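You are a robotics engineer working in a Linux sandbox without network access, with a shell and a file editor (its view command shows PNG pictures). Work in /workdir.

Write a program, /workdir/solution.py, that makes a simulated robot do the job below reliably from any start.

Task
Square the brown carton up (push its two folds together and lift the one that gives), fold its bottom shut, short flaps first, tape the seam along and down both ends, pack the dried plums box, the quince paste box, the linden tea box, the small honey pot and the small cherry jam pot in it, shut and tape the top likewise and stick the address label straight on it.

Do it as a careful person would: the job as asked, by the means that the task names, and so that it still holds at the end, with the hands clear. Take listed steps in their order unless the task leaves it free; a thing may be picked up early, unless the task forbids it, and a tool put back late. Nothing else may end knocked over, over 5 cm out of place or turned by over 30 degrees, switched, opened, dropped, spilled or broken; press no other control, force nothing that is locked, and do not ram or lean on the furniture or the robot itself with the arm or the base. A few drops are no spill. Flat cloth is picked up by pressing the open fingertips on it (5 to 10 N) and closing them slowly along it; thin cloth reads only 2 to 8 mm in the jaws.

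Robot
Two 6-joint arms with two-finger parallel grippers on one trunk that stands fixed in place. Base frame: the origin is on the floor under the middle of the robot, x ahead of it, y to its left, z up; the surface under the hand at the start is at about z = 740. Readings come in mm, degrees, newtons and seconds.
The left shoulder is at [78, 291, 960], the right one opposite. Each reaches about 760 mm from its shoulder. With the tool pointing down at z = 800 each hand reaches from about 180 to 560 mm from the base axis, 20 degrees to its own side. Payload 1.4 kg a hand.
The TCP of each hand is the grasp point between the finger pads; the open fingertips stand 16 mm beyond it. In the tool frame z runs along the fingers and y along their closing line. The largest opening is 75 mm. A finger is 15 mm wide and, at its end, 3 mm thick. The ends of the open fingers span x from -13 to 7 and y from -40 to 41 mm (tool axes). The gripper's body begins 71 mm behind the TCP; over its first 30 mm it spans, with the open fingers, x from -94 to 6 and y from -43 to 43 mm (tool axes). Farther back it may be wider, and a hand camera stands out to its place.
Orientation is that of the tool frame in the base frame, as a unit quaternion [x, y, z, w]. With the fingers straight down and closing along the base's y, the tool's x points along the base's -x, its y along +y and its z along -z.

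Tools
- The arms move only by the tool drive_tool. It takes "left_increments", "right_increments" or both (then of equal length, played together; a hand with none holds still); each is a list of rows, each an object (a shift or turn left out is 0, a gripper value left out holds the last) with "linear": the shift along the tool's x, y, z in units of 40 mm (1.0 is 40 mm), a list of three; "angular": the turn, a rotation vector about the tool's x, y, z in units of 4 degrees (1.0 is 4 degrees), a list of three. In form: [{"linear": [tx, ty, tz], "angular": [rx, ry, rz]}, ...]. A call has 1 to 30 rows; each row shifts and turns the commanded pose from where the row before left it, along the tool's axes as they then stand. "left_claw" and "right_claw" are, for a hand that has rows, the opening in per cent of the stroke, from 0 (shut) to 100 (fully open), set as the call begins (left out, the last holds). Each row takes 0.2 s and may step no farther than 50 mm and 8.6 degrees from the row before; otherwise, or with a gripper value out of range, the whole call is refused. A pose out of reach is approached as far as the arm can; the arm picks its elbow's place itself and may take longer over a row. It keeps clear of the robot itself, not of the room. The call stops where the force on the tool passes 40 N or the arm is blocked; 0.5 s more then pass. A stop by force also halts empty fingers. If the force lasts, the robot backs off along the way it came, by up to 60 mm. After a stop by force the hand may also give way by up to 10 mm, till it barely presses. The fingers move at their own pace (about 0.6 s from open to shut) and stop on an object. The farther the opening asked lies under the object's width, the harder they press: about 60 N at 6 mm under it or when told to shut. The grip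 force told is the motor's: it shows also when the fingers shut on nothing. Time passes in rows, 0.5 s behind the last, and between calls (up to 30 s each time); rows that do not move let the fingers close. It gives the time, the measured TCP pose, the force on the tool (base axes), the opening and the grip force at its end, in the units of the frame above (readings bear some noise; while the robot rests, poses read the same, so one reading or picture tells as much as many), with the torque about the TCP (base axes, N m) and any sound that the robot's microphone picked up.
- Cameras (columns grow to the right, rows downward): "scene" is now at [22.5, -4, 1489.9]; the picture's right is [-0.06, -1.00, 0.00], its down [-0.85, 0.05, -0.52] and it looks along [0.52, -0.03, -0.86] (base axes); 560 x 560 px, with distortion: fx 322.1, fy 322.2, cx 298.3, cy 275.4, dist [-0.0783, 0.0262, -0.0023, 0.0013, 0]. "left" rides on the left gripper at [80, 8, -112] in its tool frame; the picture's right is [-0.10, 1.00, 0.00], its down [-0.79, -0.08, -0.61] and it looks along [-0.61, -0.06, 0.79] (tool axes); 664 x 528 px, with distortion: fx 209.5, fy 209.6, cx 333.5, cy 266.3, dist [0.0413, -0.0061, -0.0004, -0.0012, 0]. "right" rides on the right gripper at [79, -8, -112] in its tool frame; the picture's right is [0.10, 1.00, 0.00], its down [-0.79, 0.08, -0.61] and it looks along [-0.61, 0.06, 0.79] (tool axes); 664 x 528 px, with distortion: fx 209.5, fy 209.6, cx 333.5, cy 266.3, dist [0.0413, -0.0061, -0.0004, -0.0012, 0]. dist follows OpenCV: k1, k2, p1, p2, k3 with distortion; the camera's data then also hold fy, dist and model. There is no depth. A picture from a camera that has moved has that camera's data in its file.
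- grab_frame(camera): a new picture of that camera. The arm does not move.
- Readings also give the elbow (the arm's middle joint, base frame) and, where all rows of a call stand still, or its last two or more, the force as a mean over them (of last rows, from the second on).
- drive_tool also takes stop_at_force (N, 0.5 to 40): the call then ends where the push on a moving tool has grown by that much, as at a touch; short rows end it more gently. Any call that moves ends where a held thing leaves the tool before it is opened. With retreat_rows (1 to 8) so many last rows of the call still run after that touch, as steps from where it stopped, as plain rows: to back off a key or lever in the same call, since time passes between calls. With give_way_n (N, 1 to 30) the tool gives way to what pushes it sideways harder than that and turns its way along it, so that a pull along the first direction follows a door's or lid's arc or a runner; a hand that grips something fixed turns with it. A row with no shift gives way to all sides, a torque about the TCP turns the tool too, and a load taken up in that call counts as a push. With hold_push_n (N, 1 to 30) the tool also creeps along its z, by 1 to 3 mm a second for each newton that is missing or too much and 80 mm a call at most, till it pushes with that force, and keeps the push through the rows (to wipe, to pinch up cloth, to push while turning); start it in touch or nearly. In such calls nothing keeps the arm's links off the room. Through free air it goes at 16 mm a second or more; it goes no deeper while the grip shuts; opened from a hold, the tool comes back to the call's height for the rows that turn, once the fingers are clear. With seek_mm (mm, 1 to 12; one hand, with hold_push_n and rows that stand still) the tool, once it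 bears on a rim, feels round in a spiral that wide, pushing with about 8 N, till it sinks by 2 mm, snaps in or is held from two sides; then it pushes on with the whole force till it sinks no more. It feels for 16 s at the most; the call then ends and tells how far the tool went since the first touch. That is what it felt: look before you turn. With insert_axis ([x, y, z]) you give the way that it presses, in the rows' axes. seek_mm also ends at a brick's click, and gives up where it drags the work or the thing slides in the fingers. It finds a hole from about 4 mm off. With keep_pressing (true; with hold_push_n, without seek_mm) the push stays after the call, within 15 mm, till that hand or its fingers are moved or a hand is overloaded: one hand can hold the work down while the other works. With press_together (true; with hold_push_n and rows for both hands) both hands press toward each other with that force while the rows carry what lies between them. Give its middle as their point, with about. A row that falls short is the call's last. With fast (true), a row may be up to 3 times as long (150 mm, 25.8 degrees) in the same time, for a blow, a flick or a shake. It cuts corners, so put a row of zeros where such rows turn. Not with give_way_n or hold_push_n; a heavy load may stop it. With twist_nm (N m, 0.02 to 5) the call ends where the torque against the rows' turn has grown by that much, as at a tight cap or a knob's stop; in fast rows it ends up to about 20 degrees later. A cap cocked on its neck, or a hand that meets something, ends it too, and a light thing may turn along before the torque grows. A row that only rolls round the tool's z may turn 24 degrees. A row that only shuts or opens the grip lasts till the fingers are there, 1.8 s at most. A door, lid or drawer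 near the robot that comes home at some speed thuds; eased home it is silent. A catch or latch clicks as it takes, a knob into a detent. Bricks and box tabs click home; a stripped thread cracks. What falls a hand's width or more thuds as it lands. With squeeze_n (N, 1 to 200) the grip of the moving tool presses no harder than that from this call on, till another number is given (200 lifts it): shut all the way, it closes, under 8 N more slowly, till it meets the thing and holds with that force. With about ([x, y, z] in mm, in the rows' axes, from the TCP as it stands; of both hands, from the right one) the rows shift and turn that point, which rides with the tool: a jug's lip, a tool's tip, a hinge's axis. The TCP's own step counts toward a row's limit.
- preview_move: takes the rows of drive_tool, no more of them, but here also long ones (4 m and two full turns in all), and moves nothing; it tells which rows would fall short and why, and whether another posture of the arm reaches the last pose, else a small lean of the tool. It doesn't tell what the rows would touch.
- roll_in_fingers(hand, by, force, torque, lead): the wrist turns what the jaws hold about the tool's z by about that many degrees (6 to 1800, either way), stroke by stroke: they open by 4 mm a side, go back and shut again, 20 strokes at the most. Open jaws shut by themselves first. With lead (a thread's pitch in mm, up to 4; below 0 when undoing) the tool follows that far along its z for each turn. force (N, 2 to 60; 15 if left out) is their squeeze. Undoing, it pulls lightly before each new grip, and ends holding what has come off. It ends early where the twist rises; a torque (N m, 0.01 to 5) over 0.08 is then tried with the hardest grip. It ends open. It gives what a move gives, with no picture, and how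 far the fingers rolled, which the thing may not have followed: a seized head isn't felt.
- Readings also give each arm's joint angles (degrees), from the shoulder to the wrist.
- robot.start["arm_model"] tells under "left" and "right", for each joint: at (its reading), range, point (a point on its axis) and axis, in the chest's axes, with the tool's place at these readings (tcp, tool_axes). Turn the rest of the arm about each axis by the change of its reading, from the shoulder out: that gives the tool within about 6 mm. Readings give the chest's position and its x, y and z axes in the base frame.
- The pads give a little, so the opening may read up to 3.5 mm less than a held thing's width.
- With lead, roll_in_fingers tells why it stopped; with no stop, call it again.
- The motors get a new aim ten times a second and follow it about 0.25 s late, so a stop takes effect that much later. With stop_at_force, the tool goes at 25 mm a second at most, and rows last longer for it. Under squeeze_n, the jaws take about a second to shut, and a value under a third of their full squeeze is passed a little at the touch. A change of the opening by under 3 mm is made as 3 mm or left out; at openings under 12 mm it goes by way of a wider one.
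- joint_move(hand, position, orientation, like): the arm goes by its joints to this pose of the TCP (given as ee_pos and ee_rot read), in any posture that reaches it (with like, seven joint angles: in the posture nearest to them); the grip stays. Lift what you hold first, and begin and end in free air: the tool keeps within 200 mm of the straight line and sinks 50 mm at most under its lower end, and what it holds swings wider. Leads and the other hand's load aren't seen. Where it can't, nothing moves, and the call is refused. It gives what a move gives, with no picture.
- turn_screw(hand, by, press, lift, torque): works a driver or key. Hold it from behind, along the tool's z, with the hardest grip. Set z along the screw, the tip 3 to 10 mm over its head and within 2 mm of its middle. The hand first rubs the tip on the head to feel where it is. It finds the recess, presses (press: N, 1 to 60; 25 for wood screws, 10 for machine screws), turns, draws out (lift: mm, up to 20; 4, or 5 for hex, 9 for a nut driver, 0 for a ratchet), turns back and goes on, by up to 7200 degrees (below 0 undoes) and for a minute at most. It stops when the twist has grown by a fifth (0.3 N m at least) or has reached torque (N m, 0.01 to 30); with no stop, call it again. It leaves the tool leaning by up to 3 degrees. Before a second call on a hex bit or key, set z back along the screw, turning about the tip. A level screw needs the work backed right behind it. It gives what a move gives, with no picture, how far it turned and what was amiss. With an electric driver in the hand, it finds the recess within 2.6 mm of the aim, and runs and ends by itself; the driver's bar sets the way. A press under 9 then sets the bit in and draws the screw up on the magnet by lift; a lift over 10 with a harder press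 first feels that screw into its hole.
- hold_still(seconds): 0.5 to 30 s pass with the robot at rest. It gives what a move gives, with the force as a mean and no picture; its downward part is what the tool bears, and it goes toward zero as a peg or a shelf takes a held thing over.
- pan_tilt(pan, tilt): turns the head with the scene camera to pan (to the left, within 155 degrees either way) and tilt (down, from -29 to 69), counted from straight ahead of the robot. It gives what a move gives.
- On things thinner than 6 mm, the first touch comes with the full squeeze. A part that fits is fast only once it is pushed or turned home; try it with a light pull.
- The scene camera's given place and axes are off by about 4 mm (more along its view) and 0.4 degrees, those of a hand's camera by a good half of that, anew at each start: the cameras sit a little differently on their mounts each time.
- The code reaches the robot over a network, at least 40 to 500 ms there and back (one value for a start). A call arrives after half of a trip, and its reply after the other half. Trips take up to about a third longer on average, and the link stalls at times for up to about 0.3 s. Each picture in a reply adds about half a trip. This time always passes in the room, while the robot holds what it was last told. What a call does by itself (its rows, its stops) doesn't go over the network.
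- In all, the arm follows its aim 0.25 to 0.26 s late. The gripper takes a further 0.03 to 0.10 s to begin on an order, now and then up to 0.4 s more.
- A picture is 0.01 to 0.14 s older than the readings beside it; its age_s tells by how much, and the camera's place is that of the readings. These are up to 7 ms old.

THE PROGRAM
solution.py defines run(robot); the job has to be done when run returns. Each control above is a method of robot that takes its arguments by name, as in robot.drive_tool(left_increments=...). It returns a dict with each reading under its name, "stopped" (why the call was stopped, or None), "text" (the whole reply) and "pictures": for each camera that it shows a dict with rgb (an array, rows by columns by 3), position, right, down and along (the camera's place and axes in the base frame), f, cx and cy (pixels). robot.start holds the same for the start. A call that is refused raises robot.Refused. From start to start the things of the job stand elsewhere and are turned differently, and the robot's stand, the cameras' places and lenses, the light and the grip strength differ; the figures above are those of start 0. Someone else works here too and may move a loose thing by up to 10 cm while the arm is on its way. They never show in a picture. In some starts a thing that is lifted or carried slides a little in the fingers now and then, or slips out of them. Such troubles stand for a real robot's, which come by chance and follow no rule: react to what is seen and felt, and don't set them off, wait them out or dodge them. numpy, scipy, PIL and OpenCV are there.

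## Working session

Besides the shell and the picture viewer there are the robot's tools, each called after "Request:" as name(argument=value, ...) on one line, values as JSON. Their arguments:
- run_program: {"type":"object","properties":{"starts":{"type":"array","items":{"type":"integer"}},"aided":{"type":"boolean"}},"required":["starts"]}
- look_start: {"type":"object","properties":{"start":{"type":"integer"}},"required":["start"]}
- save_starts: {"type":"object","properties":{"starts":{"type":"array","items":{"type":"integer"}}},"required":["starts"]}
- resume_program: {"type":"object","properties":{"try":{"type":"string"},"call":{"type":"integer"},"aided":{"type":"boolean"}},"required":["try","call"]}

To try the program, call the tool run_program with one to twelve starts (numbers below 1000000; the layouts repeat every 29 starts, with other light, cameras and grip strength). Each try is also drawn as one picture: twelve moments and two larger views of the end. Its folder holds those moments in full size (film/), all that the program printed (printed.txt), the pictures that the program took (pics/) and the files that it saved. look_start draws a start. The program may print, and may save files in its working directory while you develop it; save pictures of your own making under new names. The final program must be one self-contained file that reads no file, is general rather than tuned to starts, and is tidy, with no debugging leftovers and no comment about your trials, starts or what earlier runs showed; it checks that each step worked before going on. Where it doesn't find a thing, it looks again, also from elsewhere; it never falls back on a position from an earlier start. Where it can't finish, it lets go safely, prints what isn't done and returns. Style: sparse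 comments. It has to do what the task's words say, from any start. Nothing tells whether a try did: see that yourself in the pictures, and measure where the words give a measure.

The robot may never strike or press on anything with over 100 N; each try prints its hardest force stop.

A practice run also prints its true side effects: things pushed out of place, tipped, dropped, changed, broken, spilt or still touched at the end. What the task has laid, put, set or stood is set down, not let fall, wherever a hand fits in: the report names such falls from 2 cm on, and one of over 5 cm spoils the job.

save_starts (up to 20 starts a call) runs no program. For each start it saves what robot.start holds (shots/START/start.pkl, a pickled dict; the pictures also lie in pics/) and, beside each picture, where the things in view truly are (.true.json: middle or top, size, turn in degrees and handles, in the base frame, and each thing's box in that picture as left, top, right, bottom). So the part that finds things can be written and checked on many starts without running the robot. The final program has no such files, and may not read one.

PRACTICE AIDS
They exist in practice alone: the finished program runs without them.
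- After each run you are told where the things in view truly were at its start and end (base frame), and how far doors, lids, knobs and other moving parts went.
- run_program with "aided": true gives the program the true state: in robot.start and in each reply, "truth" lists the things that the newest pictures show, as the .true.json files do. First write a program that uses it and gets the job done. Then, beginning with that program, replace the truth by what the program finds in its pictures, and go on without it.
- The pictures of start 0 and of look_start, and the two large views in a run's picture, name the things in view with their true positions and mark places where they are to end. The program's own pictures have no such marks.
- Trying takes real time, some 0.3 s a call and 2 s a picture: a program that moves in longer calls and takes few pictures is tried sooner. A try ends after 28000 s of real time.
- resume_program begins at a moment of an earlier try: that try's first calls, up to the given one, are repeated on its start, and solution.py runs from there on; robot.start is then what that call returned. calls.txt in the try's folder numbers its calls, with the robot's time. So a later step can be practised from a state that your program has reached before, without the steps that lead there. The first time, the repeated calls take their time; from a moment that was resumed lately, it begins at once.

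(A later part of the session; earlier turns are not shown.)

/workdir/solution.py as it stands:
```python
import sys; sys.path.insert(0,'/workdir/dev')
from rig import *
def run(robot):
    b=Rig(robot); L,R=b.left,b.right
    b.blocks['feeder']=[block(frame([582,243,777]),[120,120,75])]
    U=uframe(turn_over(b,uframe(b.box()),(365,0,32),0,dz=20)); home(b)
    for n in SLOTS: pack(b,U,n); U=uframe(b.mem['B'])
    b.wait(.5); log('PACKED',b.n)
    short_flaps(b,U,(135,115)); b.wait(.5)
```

```bash
cd /workdir; cat src/c_stroke.py; cat dev/rig.py
```

```text
from b_motion import *


# ---------------------------------------------------------------- choosing how to hold the tool

TIP = np.array([-1., 0, 15])


def attitudes():
    leans = [(0, 0)] + [(lean, way) for lean in range(12, 85, 12) for way in np.arange(0, 360, 360 / round(lean / 2.6))]
    return np.array([turn(level(way), lean) @ DOWN @ turn(Z, roll) for lean, way in leans for roll in range(0, 360, 15)])


ATTITUDES = attitudes()


def place_tool(axes, points, point=TIP):
    poses = np.tile(np.eye(4), (len(axes), 1, 1))
    poses[:, :3, :3], poses[:, :3, 3] = axes, points - axes @ point
    return poses


def stroke_room(mover, arm, poses, blocks, point=TIP, ignore=('carton',)):
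    """How good each pose is for touching something at a point of the tool: clearance in mm, capped."""
    q, reach = arm.joints(poses)
    score = np.full(len(poses), -99.)
    good = np.flatnonzero(reach > 2)
    if len(good):
        balls = arm.balls(q[good])
        away = np.linalg.norm(balls[0, :, :3] - apply(poses[good[0]], point), axis=1)
        excused = np.clip(16 - away / 5, 0, None) + 99 * (away < 10)
        near = np.min([(box_distance(balls, *b) + excused).min(-1) for b in blocks], 0)
        far = mover.room(arm, q[good], 0, ignore, alone=not mover.other(arm).busy)
        score[good] = np.minimum.reduce([near, far + 10, reach[good] * 1.5, np.full(len(good), 22)])
    return q, score


def plan_stroke(mover, arm, keys, point=TIP, ignore=('carton',)):
    """Tool axes for each key (a place for the point, and the blocks about it), turning as little as it can."""
    layers, total = [], None
    for place, blocks in keys:
        q, score = stroke_room(mover, arm, place_tool(ATTITUDES, place, point), blocks, point, ignore)
        best = np.argsort(-score + np.abs(q - [0, 30, 90, 20, 90, 0]) @ [0, .01, .01, .02, .03, .01])[:500]
        best = best[score[best] > -99]
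        if not len(best):
            raise Trouble('the %s hand cannot reach a place' % arm.side)
        q, cost = q[best], (22 - score[best]) ** 2 / 10
        back = None
        if layers:
            change = np.linalg.norm((q[:, None] - layers[-1][1]) * [1, 1, 1, 1, 1, .6], axis=-1)
            steps = total + (change / 15) ** 2
            back, cost = steps.argmin(1), cost + steps.min(1)
        layers.append((best, q, back, score[best]))
        total = cost
    pick, axes, scores = total.argmin(), [], []
    for best, _, back, score in layers[::-1]:
        axes.insert(0, ATTITUDES[best[pick]])
        scores.insert(0, score[pick])
        pick = None if back is None else back[pick]
    return np.array(axes), np.array(scores)


def blend(axes, marks, values):
    return Slerp(marks, Rotation.from_matrix(axes))(np.clip(values, marks[0], marks[-1])).as_matrix()


# ---------------------------------------------------------------- the standing carton

HALF = np.array([111.7, 76.5, 50.5])      # to the middle of the card; x runs along the seam
FLAP, CARD = 75.5, 3.5
SHORT_FLAPS, LONG_FLAPS = ((1, 0), (-1, 0)), ((0, 1), (0, -1))


def flap_frame(box, flap, angle, end=1):
    """At the hinge: x along it, y out of the flap's outer face, z toward its free edge."""
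    out = np.array([*flap, 0.])
    hinge = out * HALF + Z * end * (HALF[2] - CARD * abs(flap[0]))
    c, s = np.cos(np.radians(angle)), np.sin(np.radians(angle))
    y, z = out * c + Z * end * s, Z * end * c - out * s
    return box @ frame(hinge, np.c_[np.cross(y, z), y, z])


def panels(box, angles):
    """The walls and the upper flaps as blocks."""
    blocks = []
    for flap in SHORT_FLAPS + LONG_FLAPS:
        width = 2 * HALF[abs(flap[0])]
        blocks.append(block(flap_frame(box, flap, 0) @ frame([0, 0, -88]), [width + CARD, CARD, 176]))
        blocks.append(block(flap_frame(box, flap, angles[flap]) @ frame([0, 0, FLAP / 2]), [width - 9, CARD, FLAP]))
    return blocks


def screen(point, normal, thick=16):
    """An upright partition that keeps two hands apart."""
    return block(frame(point + Z * 200, turn(Z, heading(normal))), [thick, 420, 600])


def best_hold(mover, arms, holds, stages, ignore=('carton',), point=np.zeros(3), excuse=30, penalty=0.):
    """The arm and the tool pose, relative to a moving thing, that leave the most room over all its stages.

    A stage is (pose of the thing, mm that the tool stands back, blocks about it). Parts of the hand within excuse of the point may touch."""
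    best = (-np.inf, None, None)
    for arm in arms:
        q, reach = arm.joints(np.array([pose @ holds @ frame(-Z * back) for pose, back, _ in stages]))
        score = np.minimum(reach.min(0) * 1.5, 22) - 99 * (np.abs(np.diff(q, axis=0)).max((0, 2), initial=0) > 90)
        good = np.flatnonzero(score > 3)
        if not len(good):
            continue
        away = np.linalg.norm(hand_balls(arm.width)[:, :3] - point, axis=1) < excuse
        excused = np.r_[np.zeros(LINK_BALLS), away * 99., np.zeros(len(arm.load))]
        for row, (_, _, blocks) in zip(q[:, good], stages):
            balls = arm.balls(row)
            near = [(box_distance(balls, *b) + excused).min(-1) + 8 for b in blocks]
            score[good] = np.min([score[good], mover.room(arm, row, 0, ignore, alone=not mover.other(arm).busy) + 10, *near], 0)
        score = score - penalty - np.abs(q - [0, 30, 90, 20, 90, 0]).mean(0) @ [0, .005, .005, .01, .015, .005]
        pick = good[score[good].argmax()]
        best = max(best, (score[pick], arm, holds[pick]), key=lambda b: b[0])
    return best


def flap_holds(flap):
    """Pinches of a long flap's ends, in its frame."""
    return np.array([frame([along, 0, radius], turn(Y, slant * np.sign(along)) @ pointing(-Z, Y * flip))
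                     for along in (-97, 97) for slant in range(40, 111, 10) for flip in (1, -1) for radius in (58, 46)])
"""dev wrapper round Mover: logging, truth, resume state, dry runs"""
import sys,pickle,glob,traceback; sys.path[:0]=['/workdir/src','/workdir/dev']
from c_stroke import *
np.set_printoptions(precision=1,suppress=True,linewidth=190)
LOG=open('log.txt','w')
def log(*a): print(*a,file=LOG,flush=True)
CAL={'left':([0.07,-0.24,1.23,-1.04,1.12,5.24],[-1.8,-1.9,0,-0.05,-0.39,0.03]),'right':([-0.16,-0.6,1.43,-1.2,0.25,6.6],[2.3,-1.5,-4,0.06,0.09,0.09])}
def P(x,y,z,yaw=0,pitch=0,roll=0): return frame([x,y,z],turn(Z,yaw)@turn(Y,-pitch)@DOWN@turn(Z,roll))
def tip(T,t=(0,0,15)): return T@frame(-np.array(t,float))
class Rig(Mover):
    dry=None; states=[]; truth={}
    def __init__(s,robot):
        real=robot.start
        if 'arm_model' not in real or 'left' not in real.get('pictures',{}): robot.start=pickle.load(open('/workdir/shots/12/start.pkl','rb'))
        super().__init__(robot); robot.start=s.reply=real; s.mem={}; s.n=0; s.k=0
        for h,a in s.arms.items():
            a.offset=np.array(CAL[h][0]); a.lens=nudge(a.lens,np.array(CAL[h][1])); a.read(real); a.reset()
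        rec=s.dry[0] if s.dry else None
        if real['time']>0 and not s.dry:
            for f in sorted(glob.glob('/workdir/runs/*/state.pkl'))[::-1]:
                r=[r for r in pickle.load(open(f,'rb')) if abs(r[0]-real['time'])<.06 and np.allclose(r[1],list(real['left_ee_pos'])+list(real['right_ee_pos']),atol=.5)]
                if r: rec=r[-1]; log('resumed',f); break
            else: raise Trouble('no state')
        if rec:
            arms,s.mem=pickle.loads(rec[2])
            for h in SIDES: vars(s.arms[h]).update(vars(arms[h]))
        s.blocks=s.mem.setdefault('blocks',s.blocks)
        s.world(real.get('truth') or [])
    def world(s,truth):
        for t in truth:
            if 'size' in t and 'centre' in t and not t['name'].startswith(('brown','address')) and not(t['name']=='red tape gun' and s.mem.get('held')):
                if t['name']!='leaflet': s.blocks[t['name']]=[block(frame(t['centre'],turn(Z,t['yaw'])),t['size'])]
        s.blocks.setdefault('leaflet',[block(frame([790,-50,880]),[80,420,280])])
    def keep(s,r):
        if s.dry: return
        s.states.append((r['time'],list(r['left_ee_pos'])+list(r['right_ee_pos']),pickle.dumps((s.arms,s.mem)))); pickle.dump(s.states,open('state.pkl','wb'))
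    def take(s,r):
        s.n+=1
        if s.dry:
            for a in s.arms.values(): a.read_q=a.aim-a.offset; a.read_pose=a.forward(a.read_q)
            return r
        super().take(r); s.keep(r)
        extra=[l for l in r['text'].split('\n') if not l.startswith(('left_','right_','time','chest','head','left joints','right joints','stops so far')) and l]
        if extra and not(getattr(s,'mute',0) and all(e.startswith('heard') for e in extra)): log('   TEXT',*extra)
        if 'out of reach' in r['text']: raise Trouble('fell short')
        return r
    def drive(s,paths,leads=None,**k):
        n=max(map(len,paths.values())); B={}
        for a in s.arms.values():
            B[a]=a.balls(np.array(padded(paths.get(a,[a.aim]),n))-a.offset+np.array(padded((leads or {}).get(a,[a.lead]),n)))
        o=['%s self %.0f'%(a.side,d) for a in paths for d in[s.self_room(B[a]).min()] if d<0]
        d=ball_distance(*B.values()).min(); o+=['arms %.0f'%d]*int(d<30)
        for a in paths:
            b=a.balls(paths[a])
            o+=['%s %s %.0f'%(a.side,nm,d) for nm,bl in s.blocks.items() if nm not in('carton','table',*SLOTS) for d in [min(box_distance(b,*x).min() for x in bl)] if d<3]
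        if o: (print if s.dry else log)('WARN line',[f for f in traceback.extract_stack() if f.filename.endswith('solution.py')][-1].lineno,*o)
        ok=super().drive(paths,leads,**k)
        if not ok: s.keep(s.reply)
        return ok
    def grip(s,a,mm,**k):
        if s.dry: a.width=mm
        w=super().grip(a,mm,**k); log(a.side,'grip',w); return w
    def force(s,a):
        lag=a.sent_q-a.read_q-a.rub*DEADBAND*.7; M=np.degrees(a.jacobian(a.q)[1][:3].T/1000/STIFFNESS[:,None])/DEADBAND[:,None]
        return np.linalg.lstsq(M,lag/DEADBAND,rcond=None)[0]
    def rep(s,*arms):
        for a in arms: log('  ',a.side,'at',a.pose[:3,3],'err',gap(a.goal,a.pose),'F',s.force(a),'w',a.width)
    def wait(s,t): s.take(s.robot.hold_still(seconds=t))
    def look(s,c):
        g=s.robot.grab_frame(camera=c); p=g['pictures'][c]
        T=camera_pose(p) if c=='scene' else s.arms[c].pose@s.arms[c].lens
        if not s.dry: pickle.dump((c,p,T,{h:(a.pose,a.width) for h,a in s.arms.items()},g.get('truth')),open('shot%02d.pkl'%s.k,'wb'))
        s.k+=1; s.truth={t['name']:t for t in g.get('truth') or []}
        if not s.dry: s.world(s.truth.values()); s.keep(g if 'left_ee_pos' in g else dict(s.reply,time=g.get('time',-1)))
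        return p
    def box(s,cams=('scene',),guess=None):
        """true carton frame: origin mid box, x to right wall, y to front wall, z to top"""
        if s.dry:
            if guess is not None: s.mem['B']=guess
            B=s.mem['B']; s.a=s.mem['a']
        else:
            T={}
            for c in cams: s.look(c); T.update(s.truth)
            a=next((t['now'] for n,t in T.items() if n.endswith(('left wall','right wall'))),None) or next((180-t['now'] for n,t in T.items() if n.endswith('back wall')),90)
            c,n=np.cos(np.radians(a)),np.sin(np.radians(a)); k=153.
            mid={'front':np.array([0,k/2]),'back':np.array([k*c,k/2-k*n]),'left':np.array([-111.5+k*c/2,k/2-k*n/2]),'right':np.array([111.5+k*c/2,k/2-k*n/2])}
            P_,Q=[],[]; fl=s.mem.setdefault('flaps',{})
            for nm,t in T.items():
                w=nm.split()
                if nm=='brown carton': P_.append([0,k/2,0]); Q.append(t['centre'])
                elif nm=='brown carton inside': P_.append([0,0,-44.5]); Q.append(t['top'])
                elif nm.endswith('wall'): P_.append([*mid[w[2]],0]); Q.append(t['centre'])
                elif nm.endswith('flap'): P_.append([*mid[w[2]],(51 if w[2] in('front','back') else 47)*(1 if w[3]=='top' else -1)]); Q.append(t['pivot']); fl[w[2][0]+w[3][0]]=t['now']
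            P_,Q=np.array(P_),np.array(Q); R,res=Rotation.align_vectors(Q-Q.mean(0),P_-P_.mean(0)); R=R.as_matrix()
            B=frame(Q.mean(0)-R@P_.mean(0),R)
            log('#%d t=%.0f BOX a=%.1f'%(s.k-1,s.reply['time'],a),B[:3,3],'x',(B[:3,0]*100).round(),'z',(B[:3,2]*100).round(),'res %.1f'%(res/len(Q)**.5),' '.join('%s%s=%.0f'%(n.split()[2][0],n.split()[3][0],t['now']) for n,t in sorted(T.items()) if 'flap' in n and abs(t['now'])>1.5))
            s.a=s.mem['a']=a; s.mem['B']=B
        fl=s.mem.get('flaps',{}); ext=[51+76*max(max(np.cos(np.radians(fl.get(w+e,0))),0) for w in 'fblr') for e in 'bt']
        s.blocks['carton']=[block(B@frame([0,0,(ext[1]-ext[0])/2]),[227,157,sum(ext)])]
        if not s.dry: s.keep(dict(s.reply))
        return B
def mframe(B):
    y=B[:3,0]*np.sign(B[1,0]); return frame(B[:3,3],turn(Z,heading(y)-90))
def uframe(B):
    """standing carton: x along the seam toward the left, z up"""
    x=B[:3,0]*np.sign(B[1,0]); return frame(B[:3,3],turn(Z,heading(x)))
def describe(R): z=R[:,2]; return '(lean %.0f to %.0f, x to %.0f)'%(np.degrees(np.arccos(-z[2])),heading(z),heading(R[:,0]))
def flap_plan(b,arm,U,flap,marks,angles,pair=None,radius=55,along=0,wall=None):
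    keys=[]
    for m in marks:
        an={**angles,flap:m}
        if pair: an[pair]=m
        keys.append((apply(flap_frame(U,flap,m),[along,4+22*(m==0),radius+15*(m==0)]),panels(U,an)+([wall] if wall else [])))
    axes,sc=plan_stroke(b,arm,keys)
    (print if b.dry else log)(arm.side,flap,sc,*[describe(R) for R in axes])
    def path(A,out=0,N=0):
        F=[flap_frame(U,flap,a) for a in A]
        return arm,place_tool(blend(axes,marks,A),np.array([apply(f,[along,4+out,radius]) for f in F])),np.array([-f[:3,1] for f in F])*np.reshape(N,(-1,1))
    return path
HOME={'left':P(300,230,1030,0,10),'right':P(300,-230,1030,0,10)}
def home(b,*arms):
    for a in arms or b.arms.values(): b.travel(a,HOME[a.side])
def pinch_fold(b,flap,U,U2,U3,an,N=8,tq=250,top=76):
    L=b.left; w=L.width; L.width=4; rest=.6*(top-7)+3
    st=[(flap_frame(U2,flap,m),0,panels(U2,{**an,flap:m})) for m in np.linspace(0,top,4)]
    st=[(flap_frame(U,flap,0),50,[]),(flap_frame(U,flap,0),0,[])]+st+[(flap_frame(U3,flap,rest),k,[]) for k in(0,50)]
    s,a,h=best_hold(b,[L],flap_holds(flap),st); L.width=w
    (print if b.dry else log)('%.0f'%s,h[:3,3],h[:3,2]*100,h[:3,0]*100)
    at=lambda m,U=U2:flap_frame(U,flap,m)@h
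    b.grip(L,36); b.travel(L,at(0,U)@frame([0,0,-50]),margin=10); b.slide(L,at(0,U)); b.settle(L); b.grip(L,0)
    b.slide(L,frame([0,0,2])@at(0,U),frame([0,0,2])@at(0),at(0),mm=8); b.box(guess=U2)
    def W(m):
        F=flap_frame(U2,flap,m); f=-Z*N; ax=np.cross(F[:3,1],F[:3,2])
        return np.r_[f,np.cross(F[:3,3]-at(m)[:3,3],f)+ax*tq]
    def fold(m0,m): A=np.linspace(m0,m,int(abs(m-m0)/3)+2)[1:]; b.push((L,[at(x) for x in A],[W(x) for x in A]))
    fold(0,40); b.box(); fold(40,top); b.box()
    b.push((L,[at(x) for x in np.linspace(top,rest,8)])); b.slide(L,at(rest,U3),mm=8); b.grip(L,36); b.slide(L,at(rest,U3)@frame([0,0,-50])); an[flap]=rest-3
    return uframe(b.box(guess=U3))
< truncated lines 263-279 >
...HALF[2]+1.8,12; q=r*np.pi/2
    if d<0: ang,p=0,(-a,t+d)
    elif d<q: ang,p=d/r,(-a,t)
    elif d<q+2*a: ang,p=np.pi/2,(d-q-a,t)
    elif d<2*q+2*a: ang,p=(d-2*a)/r,(a,t)
    else: ang,p=np.pi,(a,t-(d-2*q-2*a))
    n=np.array([np.cos(ang),0,-np.sin(ang)]); return np.array([p[0],0,p[1]])-r*n,n
def roll(b,U,D,th,N,out=0,pull=0,**k):
    R=b.right; hold=b.mem['hold']; D,th,N,out=np.broadcast_arrays(np.atleast_1d(D),th,N,out); Ts,Ws=[],[]
    for d,t,f,o in zip(D,th,N,out):
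        p,n=seam(d); p=p-o*n; T=gunat(U,p[0],p[2],t)@hold; F=U[:3,:3]@(n*f+np.cross(n,Y)*pull)
        Ts.append(T); Ws.append(np.r_[F,np.cross(apply(U,p)-T[:3,3],F)])
    return b.follow(R,Ts,np.array(Ws),apply(inverse(hold),ROLLER),[U[:3,:3]@seam(d)[1] if f>0 else None for d,f in zip(D,N)],**k)
def gunlog(b,U):
    R=b.right; G=R.pose@inverse(b.mem['hold']); t=b.truth.get('red tape gun')
    log('   roller',apply(inverse(U),apply(G,ROLLER)),'true-est',U[:3,:3].T@(t['centre']-apply(G,[66.7,17.7,0])) if t else None,'F',-U[:3,:3].T@(b.reply['right_ft_force']+Z*R.weight),'bias',R.bias,[n for n in b.truth if 'tape' in n and 'gun' not in n])
def fine(b,U,D,th,N,out=0,step=1,**k):
    D,th,N,out=np.broadcast_arrays(np.atleast_1d(D),th,N,out); o=[]; b.mute=True
    for i in range(0,len(D),step):
        s=slice(i,i+step); ok=roll(b,U,D[s],th[s],N[s],out[s],step=step,**k)
        p=apply(inverse(U),apply(b.right.pose@inverse(b.mem['hold']),ROLLER))
        h=[l[7:] for l in b.reply['text'].split('\n') if l.startswith('heard')]
        o.append('%.0f/%.1f:(%.0f,%.1f)%s'%(D[s][-1],N[s][-1],p[0],p[2],'*'+h[0].upper() if h else ''))
        if not ok: o.append('STOP'); break
    b.mute=False; log(' '.join(o))
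Q=12*np.pi/2; END=2*Q+2*(HALF[0]+1.8)
def corner(b,U,d0,d1,th0,th1,N=4,step=3):
    """release at d0, round the edge in the air, press again at d1"""
    fine(b,U,[d0]*2,th0,[1.5,0],[0,1.5],step=2)
    D=np.linspace(d0,d1,10)[1:]; fine(b,U,D,np.linspace(th0,th1,10)[1:],0,[3,4,4,4,4,4,4,3,2],step=3)
    fine(b,U,[d1]*3,th1,[0,1.5,N],[.5,0,0],step=1)
def viewpose(b,a,cam,target,ups=(25,32,18)):
    d=unit(np.array(target,float)-cam); Ts=[]
    for up in ups:
        v=np.array([0,-np.sin(np.radians(up)),np.cos(np.radians(up))]); R0=Rotation.align_vectors([d],[v])[0].as_matrix()
        Ts+=[frame(cam,turn(d,r)@R0)@inverse(a.lens) for r in range(0,360,10)]
    q,r=a.joints(np.array(Ts)); sc=np.minimum(np.minimum(r*1.5,b.room(a,q)+5),25)
    (print if b.dry else log)('view %.0f'%sc.max()); return Ts[sc.argmax()]
def probe(b,arm,way,step=9,most=6):
    """moves along way until the hand stays behind; returns the pose there"""
    start=arm.goal; off=way@(arm.pose[:3,3]-start[:3,3]); at=0
    for _ in range(most):
        b.slide(arm,frame(way*(at+step))@start,mm=3)
        now=way@(arm.pose[:3,3]-start[:3,3])-off
        if now-at<step*.4: return arm.pose
        at=now
    raise Trouble('nothing felt')
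def steady_pose(b,arm,U,others,points,lean=62):
    A=ATTITUDES[-ATTITUDES[:,2,2]>np.cos(np.radians(lean))]
    T=np.concatenate([place_tool(A,apply(U,p)) for p in points]); q,r=arm.joints(T); T,q,r=T[r>6],q[r>6],r[r>6]; bl=arm.balls(q)
    ok=(bl[:,LINK_BALLS:,2]-bl[:,LINK_BALLS:,3]).min(1)>T[0,2,3]-22
    low=(bl[:,LINK_BALLS:,2]-bl[:,LINK_BALLS:,3]).min(1)-apply(U,points[0])[2]
    c=np.min([ball_distance(bl,o[None])-25 for o in others]+[b.self_room(bl)+10,r*1.5,np.full(len(r),35)],0)+8*-T[:,2,2]-99*(low<-5)
    k=c.argmax(); (print if b.dry else log)('steady %.0f'%c[k],apply(inverse(U),apply(T[k],TIP)),describe(T[k][:3,:3])); return T[k]
def tape(b,U,T1=5,T2=-50):
    L,R=b.left,b.right; hold=b.mem['hold']; x=U[:3,0]
    g=lambda d,th,out:gunat(U,*(seam(d)[0]-out*seam(d)[1])[[0,2]],th)@hold
    at=lambda T:apply(inverse(U),apply(T@inverse(hold),ROLLER))
    b.travel(R,g(Q+25,T1,16),margin=5); b.settle(R)
    dh=0 if b.dry else at(probe(b,R,-Z))[2]-seam(Q+25)[0][2]-.7
    U=U@frame([0,0,dh]); b.slide(R,g(Q+25,T1,16),g(Q/2,T1,20),g(-10,T1,16),g(-48,T1,16),mm=8); b.settle(R)
    ds=0 if b.dry else at(probe(b,R,x))[0]-seam(-48)[0][0]+.7
    U=U@frame([ds,0,0]); log('felt',ds,dh)
    fine(b,U,-48,T1,[1,2.5,4],step=3); fine(b,U,np.linspace(-45,-10,12),T1,4,step=3)
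    corner(b,U,-10,Q+8,T1,T1)
    fine(b,U,np.arange(Q+13,125,5),T1,6,step=4); b.box()
    b.push((L,[L.goal]*4,np.outer([12,8,4,0],-Z))); b.slide(L,frame([0,0,40])@L.goal)
    b.travel(L,P(400,330,1080,20,20),ignore=['carton']); b.grip(L,0)
    D=np.linspace(125,END-Q-11,24); fine(b,U,D,np.interp(D,[130,D[-1]],[T1,T2]),6,step=4); fine(b,U,D[-1],T2,[3,1],step=2); b.box()
    T=steady_pose(b,L,U,R.balls(R.solve([g(d,T2,0) for d in(D[-1],END,END+42)])),[[s,-52,52.5] for s in(-40,10,60)])
    b.travel(L,frame([0,0,25])@T,margin=5); b.settle(L); b.slide(L,T,mm=5); b.push((L,[T]*4,np.outer([3,6,9,12],-Z))); b.box()
    corner(b,U,D[-1],END+8,T2,T2)
    fine(b,U,np.linspace(END+11,END+42,10),T2,4,step=3); b.box()
    fine(b,U,END+42,np.arange(T2+3,-22,3),2,np.interp(np.arange(T2+3,-22,3),[-42,-22],[0,14]),step=2); b.box()
    fine(b,U,END+42,-35,0,np.arange(15,60,8),step=3)
    b.push((L,[T]*4,np.outer([9,6,3,0],-Z))); b.slide(L,frame([0,0,40])@T); b.travel(L,P(400,330,1080,20,20),ignore=['carton']); b.box()
def putgun(b,G):
    a=b.right; T=G@b.mem['hold']; b.travel(a,frame([0,0,70])@T); b.settle(a); b.slide(a,frame([0,0,8])@T,frame([0,0,-2])@T,mm=5)
    a.weight=0; b.push((a,[T]*3)); b.grip(a,60); a.load=np.zeros((0,4)); b.mem['held']=0; b.slide(a,T@frame([0,0,-70])); b.mem['G']=G
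def gunframe(b,G):
    t=b.truth.get('red tape gun') if not b.dry else None
    return frame(t['centre'],turn(Z,t['yaw']))@frame([-66.7,-17.7,0]) if t else G
def shut(b,U):
    L=b.left; b.grip(L,75); r=lambda h:roof(U,60,h,28,-1)
    b.travel(L,r(80),margin=8); b.settle(L)
    H=np.arange(75,-1,-5); b.push((L,[r(h) for h in H],np.outer(np.interp(H,[0,45,55],[16,6,0]),-Z))); L.busy=True
    return uframe(b.box())
def pivots(b,U,p,lifts):
    o=[]
    for a in (b.left,b.right):
        s=SIGN[a.side]; pt=apply(U,[s*113.5,*p]); slab=block(U@frame([0,0,30]),[227,300,300])
        axes,sc=plan_stroke(b,a,[(pt+Z*h,[slab]) for h in lifts]); (print if b.dry else log)(a.side,sc,describe(axes[0]),describe(axes[-1]))
        o.append((a,pt,axes[0],-s*U[:3,0]))
    def go(H,out,N,**k):
        H,out,N=np.broadcast_arrays(np.atleast_1d(H),out,N)
        return b.push(*[(a,place_tool(np.array([R]*len(H)),pt+np.outer(H,Z)-np.outer(out,n)),np.outer(N,n)) for a,pt,R,n in o],**k)
    for a,pt,R,n in o: b.grip(a,0); b.travel(a,place_tool(R[None],pt-n*25)[0],margin=5); b.settle(a)
    return go
def tumble(b,B,two,axis,spin,goal,closed=True,N=8,w=74):
    """turns the carton a quarter turn about a level axis; goal=(x,y,change of heading)"""
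    one=b.other(two); corn=np.array(list(itertools.product((-113.5,113.5),(-78,78),(-52 if closed else -126,126))))
    h0=heading(axis); M0=frame(apply(B,[0,0,8*closed]),turn(Z,h0)); pts=apply(inverse(M0)@B,corn); half=113.5 if abs(axis@B[:3,0])>.7 else 78.3
    def at(t,lift=0):
        R=turn(Z,h0+t*goal[2])@turn(X,spin*t)
        return frame([*(M0[:2,3]+t*(np.array(goal[:2])-M0[:2,3])),740-(pts@R[2]).min()+lift],R)
    slab=lambda M:[block(M,[2*half,360,360])]
    holds=np.array([frame([half,0,0],turn(X,ph)@turn(Y,90-cone)@DOWN@turn(Z,fl))@frame([-(6 if fl==0 else -8),0,-14.5]) for ph in range(-180,180,10) for cone in(10,20,30,40,50) for fl in(0,180)])
    b.grip(two,w); b.grip(one,0)
    st=[(at(0),25,[])]+[(at(t,8),0,slab(at(t,8))) for t in(0,.25,.5,.75,1)]+[(at(1),25,[])]
    s,_,H=best_hold(b,[two],holds,st,point=np.array([0,0,15.]),excuse=48)
    pr=lambda M,o=0:apply(M,[-half-o,0,0]); marks=[0,.5,1]
    axes,sc=plan_stroke(b,one,[(pr(at(t),o),slab(at(t))) for t,o in((0,16),(0,0),(.5,0),(1,0),(1,16))]); axes=axes[[0,2,4]]
    (print if b.dry else log)('two %.0f'%s,describe((at(0)@H)[:3,:3]),describe((at(1)@H)[:3,:3]),'one',sc,describe(axes[0]),describe(axes[-1]))
    TL=lambda t,l,o:at(t,l)@frame([o,0,0])@H
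    TR=lambda t,l,o:place_tool(blend(axes,marks,[t]),pr(at(t,l),o))[0]
    def go(t,l,o,n,**k):
        A=np.array(np.broadcast_arrays(np.atleast_1d(t),l,o,n)).T; F=np.array([at(a[0])[:3,0]*a[3] for a in A])
        return b.push((two,[TL(*a[:3]) for a in A],-F),(one,[TR(*a[:3]) for a in A],F),**k)
    for a,T in((two,TL),(one,TR)): b.travel(a,T(0,0,16),margin=5); b.settle(a)
    def chk(t,l=0): B2=b.box(); log('    off',gap(at(t,l)@inverse(M0)@B,B2)); b.rep(two,one)
    go(0,0,np.linspace(12,0,4),0); go(0,0,0,np.linspace(0,N,5)[1:]); chk(0)
    ts=np.linspace(0,1,21)[1:]; go(ts[:10],np.interp(ts[:10],[0,.15],[0,6]),0,N); chk(.5,6)
    go(ts[10:],np.interp(ts[10:],[.85,1],[6,-2]),0,N); chk(1)
    go(1,0,0,np.linspace(N,0,5)[1:]); go(1,0,np.linspace(4,16,4),0)
    if b.dry: b.mem['B']=at(1)@inverse(M0)@B
    return b.box()
def vhold(corner,psi,skew,flip,dip,w):
    c=np.array([113.5*corner[0],78.3*corner[1],0]); n=unit([-corner[0],-corner[1],0]); out=[]
    for p,s,f,d in zip(*np.broadcast_arrays(np.atleast_1d(psi),skew,flip,dip)):
        z=turn(Z,p)@n; A=pointing(z,np.cross(Z,z))@turn(Z,s); y=A[:,1]
        mid=c+np.array([-corner[0]*abs(y[0]),-corner[1]*abs(y[1]),0])*w/2
        A=A@turn(Y,d)@turn(Z,f); out.append(frame(mid,A)@frame([1,0,-14]))
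    return np.array(out)
def turn_over(b,U,goal,spin=180,N=7,w=62,top=938,dz=0):
    k=1 if heading(U[:3,0])<90 else -1; d=unit([113.5,78.3*k,0]); top=top if spin else U[2,3]+4; zs=[U[2,3],top,792.5 if spin else U[2,3]]; corner={b.left:(1,k),b.right:(-1,-k)}; pick={}; sg=1 if spin else -1
    def at(t,z):
        M=frame([*(U[:2,3]+t*(np.array(goal[:2])-U[:2,3])),z],turn(Z,t*goal[2])@U[:3,:3]@turn(d,spin*t)); return M
    G=np.array(list(itertools.product((-20,-10,0,10,20),(-20,-10,0,10,20),(0,180),(0,10,20,30,40),(10,20,30,40))),float)
    pose=lambda a,G,t,z,o:at(t,z)@frame([0,0,dz])@vhold(corner[a],G[:,0],G[:,1],G[:,2],G[:,3]*(1-t)-sg*G[:,4]*t,w)@frame([0,0,-o])
    keys=[(0,zs[0],45),(0,zs[0],0)]+[(t,top,0) for t in np.linspace(0,1,7)]+[(1,zs[2],0),(1,zs[2],45)]
    for a in corner:
        b.grip(a,w); q,r=a.joints(np.array([pose(a,G,*k) for k in keys])); S=np.minimum(22,r.min(0)*1.5)-99*(np.abs(np.diff(q,axis=0)).max((0,2))>70)
        good=np.flatnonzero(S>0); ex=np.r_[np.zeros(LINK_BALLS),99.*(np.linalg.norm(hand_balls(w)[:,[0,2]]-[0,15],axis=1)<24)]
        for row,(t,z,o) in zip(q[:,good],keys):
            bl=a.balls(row); S[good]=np.min([S[good],b.room(a,row,0,['carton'],alone=True)+5,(box_distance(bl,at(t,z)@frame([0,0,-37 if U[2,3]>830 else 37]),np.array([113.5,78.3,89]))+ex).min(-1)+12],0)
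        k=(S-np.abs(G[:,:2]).sum(1)*.15-G[:,3:].sum(1)*.03).argmax(); pick[a]=G[k:k+1]; (print if b.dry else log)(a.side,S[k],G[k])
    def go(t,z,o,n,**k):
        A=np.array(np.broadcast_arrays(np.atleast_1d(t),z,o,n)).T; F=np.array([at(r[0],0)[:3,:3]@d*r[3] for r in A])
        return b.push(*[(a,[pose(a,pick[a],*r[:3])[0] for r in A],-F*SIGN[a.side]) for a in corner],**k)
    for a in corner: b.travel(a,pose(a,pick[a],0,zs[0],45)[0],margin=5); b.settle(a)
    B=b.mem['B']
    def chk(t,z): B2=b.box(); log('    off',gap(at(t,z)@inverse(U)@B,B2)); b.rep(*corner)
    go(0,zs[0],np.linspace(38,0,7),0); go(0,zs[0],0,np.linspace(0,N,5)[1:]); chk(0,zs[0])
    go(0,np.linspace(zs[0],top,9)[1:],0,N); chk(0,top)
    for t0 in(0,1/3,2/3): go(t0+np.linspace(0,1/3,11)[1:],top,0,N); chk(t0+1/3,top)
    go(1,np.linspace(top,zs[2]-2,16)[1:],0,N); chk(1,zs[2])
    go(1,zs[2],0,np.linspace(N,0,5)[1:]); go(1,zs[2],np.linspace(5,45,6),0)
    if b.dry: b.mem['B']=at(1,zs[2])@inverse(U)@B
    return b.box()
SLOTS={'dried plums box':(-25,30,0,18),'linden tea box':(-26,-27,0,20),'small honey pot':(28,30,0,0),'small cherry jam pot':(28,-27,0,0),'quince paste box':(-20,24,40,0)}
def item(b,name):
    t=b.mem.setdefault('items',{}); 
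    if not b.dry:
        for c in('scene','left','right'):
            b.look(c)
            if name in b.truth: t[name]=b.truth[name]; break
    t=t.get(name) or {x['name']:x for x in __import__('json').load(open('/workdir/shots/12/pics/000_scene.true.json'))['things']}.get(name) or dict(centre=[563,-473,761],yaw=0,size=[52,52,43])
    return frame(t['centre'],turn(Z,t['yaw'])),np.array(t['size'])
def pack(b,U,name,N=15):
    a=b.left if 'box' in name else b.right; I,size=item(b,name); x,y,z,off=SLOTS[name]; y=y*np.sign(U[0,1]); out=turn(Z,180*(x<0)); h=size[2]
    grip=np.array([-off,0,h/2-14]); yaws=(0,180) if 'box' in name else range(0,360,15)
    cand=[(yaw,lam) for yaw in yaws for lam in range(0,26,4)]
    holds=np.array([frame(axes=turn(Z,yaw))@tip(frame(grip,turn(Y,-lam)@DOWN),TIP) for yaw,lam in cand])
    b.blocks.pop(name,None); b.grip(a,75)
    s,_,H=best_hold(b,[a],holds,[(I,0,[]),(I,50,[]),(frame([0,0,60])@I,0,[])],ignore=(),penalty=np.array([abs(l-10)*.3 for _,l in cand]))
    (print if b.dry else log)(name,size,'%.0f'%s,describe((I@H)[:3,:3])); T=I@H
    b.blocks[name]=[block(I,size)]; b.travel(a,T@frame([0,0,-50]),margin=10); b.settle(a); b.slide(a,T,mm=8); b.settle(a); w=b.grip(a,0,squeeze_n=N); b.wait(.5); log('w',a.width,b.reply[a.side+'_finger_force']); b.blocks.pop(name)
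    if b.dry: a.width=size[1]
    a.load=np.array([[*apply(inverse(H),[k,0,0]),32] for k in(-18,0,18)]); b.slide(a,frame([0,0,60])@T)
    R=turn(X,10*np.sign(y))@out@turn(Y,-12)@DOWN
    at=lambda x,y,z:U@tip(frame([x,y,z],R),TIP); z0=-45.3+z+h-14+12
    hi=lambda z:U@tip(frame([x*.6,y*.4,z],turn(Y,-7)@out@turn(Y,-20)@DOWN if 0 else turn(X,-6*np.sign(U[0,1])*-1)@out@turn(Y,-20)@DOWN),TIP)
    b.travel(a,hi(124+h),margin=8); b.settle(a); b.slide(a,at(x*.4,y*.6,z0+60),at(x,y,z0+15),at(x,y,z0),mm=8); b.settle(a,times=2); b.rep(a)
    b.look('scene'); log('   held',apply(inverse(U),b.truth[name]['centre']) if name in b.truth else None)
    b.grip(a,size[1]+8,squeeze_n=200); a.load=np.zeros((0,4)); b.slide(a,at(x,y*.9,z0+15),at(x*.4,y*.5,z0+60),hi(150))
    b.travel(a,HOME[a.side]); U2=U if b.dry else b.box()
    log('   in',*[(n.split()[1],apply(inverse(U),t['centre']),t.get('tilt')) for n,t in b.truth.items() if n in SLOTS and abs(t['centre'][1])<130])
    for n in SLOTS:
        if n in b.truth and abs(b.truth[n]['centre'][1])<130: b.blocks.pop(n,None)
def short_flaps(b,U,tops):
    L,R=b.left,b.right; an={f:0 for f in SHORT_FLAPS+LONG_FLAPS}
    b.grip(L,0); b.grip(R,0); marks=[0,30,60,90,115,135]; x=U[:3,0]
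    ps=[flap_plan(b,a,U,(s,0),marks,an,(-s,0),wall=screen(U[:3,3],x)) for a,s in((L,1),(R,-1))]
    for p in ps: a,T,_=p([0],30); b.travel(a,T[0])
    b.push(*[(p([0])[0],line(p([0],30)[1][0],p([0],0)[1][0],6)) for p in ps]); b.box()
    for A in(np.arange(3,46,3),np.arange(48,91,3),np.arange(93,136,3)):
        b.push(*[p(np.minimum(A,t),0,np.interp(A,[0,45],[.5,2])) for p,t in zip(ps,tops)])
    b.push(*[p([t]*3,0,5) for p,t in zip(ps,tops)]); b.box(); b.rep(L,R)
    b.push(*[p(np.linspace(t,50,16),5,0) for p,t in zip(ps,tops)])
    b.push(*[(a,line(a.goal,frame(Z*50+x*SIGN[a.side]*30)@a.goal)) for a in(L,R)]); home(b); return uframe(b.box())
```

```bash
cd /workdir; cat solution.py; echo ------; cat runs/056_start12/solution.py; echo -----; cat dev/dry.py dev/last.sh dev/mont.py dev/tsearch.py
```

```text
import sys; sys.path.insert(0,'/workdir/dev')
from rig import *
def run(robot):
    b=Rig(robot); L,R=b.left,b.right
    b.blocks['feeder']=[block(frame([582,243,777]),[120,120,75])]
    U=uframe(turn_over(b,uframe(b.box()),(365,0,32),0,dz=20)); home(b)
    for n in SLOTS: pack(b,U,n); U=uframe(b.mem['B'])
    b.wait(.5); log('PACKED',b.n)
    short_flaps(b,U,(135,115)); b.wait(.5)
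------
import sys; sys.path.insert(0,'/workdir/dev')
from rig import *
def run(robot):
    b=Rig(robot); L,R=b.left,b.right
    home(b); U=uframe(b.box()); G=gunframe(b,frame([335,-430,769],turn(Z,-100)))
    an={f:86 for f in SHORT_FLAPS}; an.update({f:0 for f in LONG_FLAPS})
    at=lambda x,y,h:frame([x,y,U[2,3]],turn(Z,h))
    U=pinch_fold(b,(0,-1),U,at(465,-110,136),at(465,-110,130),an)
    U=pinch_fold(b,(0,1),U,at(465,-110,130),at(465,-110,139),an)
    U=shut(b,U); pickgun(b,G,BACK); tape(b,U); putgun(b,G); home(b); b.box(); b.wait(.5)
-----
"""dry run of solution.py: python3 dev/dry.py RUN CALL  (or START -)"""
import sys,os,pickle,glob,re,json; sys.path[:0]=['/workdir/src','/workdir/dev','/workdir']
os.makedirs('/tmp/dry',exist_ok=True); os.chdir('/tmp/dry')
from rig import *
run,call=sys.argv[1:3]; n=12 if call!='-' else run
st=pickle.load(open('/workdir/shots/%s/start.pkl'%n,'rb'))
truth=json.load(open('/workdir/shots/%s/pics/000_scene.true.json'%n))['things']; rec=None
if call!='-':
    d=glob.glob('/workdir/runs/%03d_*'%int(run))[0]
    l=[l for l in open(d+'/calls.txt') if re.match(r'\s*%s\b'%call,l)][0]; t=float(re.findall(r'[\d.]+',l)[1])
    recs=pickle.load(open(d+'/state.pkl','rb')); rec=min(recs[::-1],key=lambda r:abs(r[0]-t))
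    if abs(rec[0]-t)>.06: print('NO STATE at',l.strip(),'nearest',rec[0])
    if 'blocks' in pickle.loads(rec[2])[1]: truth=[]
    else: truth=[t for t in truth if 'gun' not in t['name']]
st['truth']=truth
class Mock:
    start=st
    class Refused(Exception): pass
    def grab_frame(s,camera): return st
    def hold_still(s,**k): return st
    def drive_tool(s,**k): return dict(st,stopped=None,text='')
    preview_move=joint_move=drive_tool; pan_tilt=hold_still
Rig.dry=[rec]
import solution
try: solution.run(Mock()); print('dry ok')
except Trouble as e:
    import traceback; fr=traceback.extract_tb(e.__traceback__); print('TROUBLE',e,[(os.path.basename(f.filename),f.lineno) for f in fr[1:]])
    tb=e.__traceback__
    while tb.tb_next: tb=tb.tb_next
    L=tb.tb_frame.f_locals
    for k in('poses','pose'):
        if k in L and 'arm' in L:
            p=np.reshape(L[k],(-1,4,4)); q,r=L['arm'].joints(p); print('row',r.argmin(),'of',len(r),'q',q[r.argmin()],'at',p[r.argmin()][:3,3]); break
#!/bin/bash
# usage: last.sh 'sed-selection of scene pics' [cols] [crop] [scale]
cd /workdir; R=$(ls -d runs/* | tail -1); echo $R; cut -c1-200 $R/log.txt | tail -n ${N:-60}; tail -5 $R/printed.txt
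python3 dev/mont.py $(ls $R/pics/*${C:-scene}.png | grep -v 000_ | sed -n "${1:-p}") -c ${2:-3} -s ${4:-1.3} -b ${3:-170,80,450,320}
import sys
from PIL import Image, ImageDraw
def mont(files,out,cols=3,crop=None,scale=1.0):
    ims=[Image.open(f).convert('RGB') for f in files]
    if crop: ims=[i.crop(crop) for i in ims]
    if scale!=1: ims=[i.resize((int(i.width*scale),int(i.height*scale)),Image.LANCZOS) for i in ims]
    w=max(i.width for i in ims);h=max(i.height for i in ims);cols=min(cols,len(ims))
    W=Image.new('RGB',(w*cols,h*((len(ims)+cols-1)//cols)))
    for k,(i,f) in enumerate(zip(ims,files)):
        ImageDraw.Draw(i).text((3,3),f.split('/')[-1][:-4],fill=(255,255,0))
        W.paste(i,((k%cols)*w,(k//cols)*h))
    W.save(out)
if __name__=='__main__':
    import argparse
    a=argparse.ArgumentParser();a.add_argument('f',nargs='+');a.add_argument('-c',type=int,default=3);a.add_argument('-s',type=float,default=1);a.add_argument('-b');a.add_argument('-o',default='/workdir/dev/m.png')
    a=a.parse_args();mont(a.f,a.o,a.c,tuple(map(int,a.b.split(','))) if a.b else None,a.s)
import sys,os,pickle,json; sys.path[:0]=['/workdir/src','/workdir/dev']; os.chdir('/tmp/dry')
from rig import *
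st=pickle.load(open('/workdir/shots/12/start.pkl','rb'))
class Mock: start=st
Rig.dry=[None]; b=Rig(Mock()); b.blocks={'table':b.blocks['table']}
CORN=np.array(list(itertools.product((-113.5,113.5),(-78,78),(-52,126))))
def stages(B,axis,spin,goal,corn=CORN):
    M0=frame(apply(B,[0,0,8]),turn(Z,heading(axis))); pts=apply(inverse(M0)@B,corn); h0=heading(axis)
    def at(t,lift=0):
        R=turn(Z,h0+t*goal[2])@turn(X,spin*t)
        return frame([*(M0[:2,3]+t*(np.array(goal[:2])-M0[:2,3])),740-(pts@R[2]).min()+lift],R)
    return at,pts[:,0].max(),at(1)@inverse(M0)@B
def score(B,axis,two,spin,goal):
    at,half,B2=stages(B,axis,spin,goal); one=b.other(two)
    slab=lambda M:[block(M,[2*half,360,360])]
    holds=np.array([frame([half,0,0],turn(X,ph)@turn(Y,90-cone)@DOWN@turn(Z,fl))@frame([-(6 if fl==0 else -8),0,-14.5]) for ph in range(-180,180,10) for cone in(10,20,30,40,50) for fl in(0,180)])
    two.width=74; one.width=0
    s,_,H=best_hold(b,[two],holds,[(at(0),25,[])]+[(at(t,8),0,slab(at(t,8))) for t in(0,.25,.5,.75,1)]+[(at(1),25,[])],point=np.array([0,0,15.]),excuse=48)
    if s<3: return s,None,B2
    try: axes,sc=plan_stroke(b,one,[(apply(at(t),[-half,0,0]),slab(at(t))) for t in(0,.5,1)])
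    except Trouble: sc=np.array([-99])
    return s,sc,B2
if __name__=='__main__':
  B=frame([468,-112,866],turn(Z,139)@turn(X,180))
  for nm,two,ax in(('short R2',b.right,level(-131)),('short L2',b.left,level(49)),('long L2',b.left,level(139)),('long R2',b.right,level(-41))):
    for spin in(90,-90):
        for goal in((450,-60,0),(450,-60,20),(450,-50,-20)):
            s,sc,B2=score(B,ax,two,spin,goal); print(nm,spin,goal,'%.0f'%s,sc)
```

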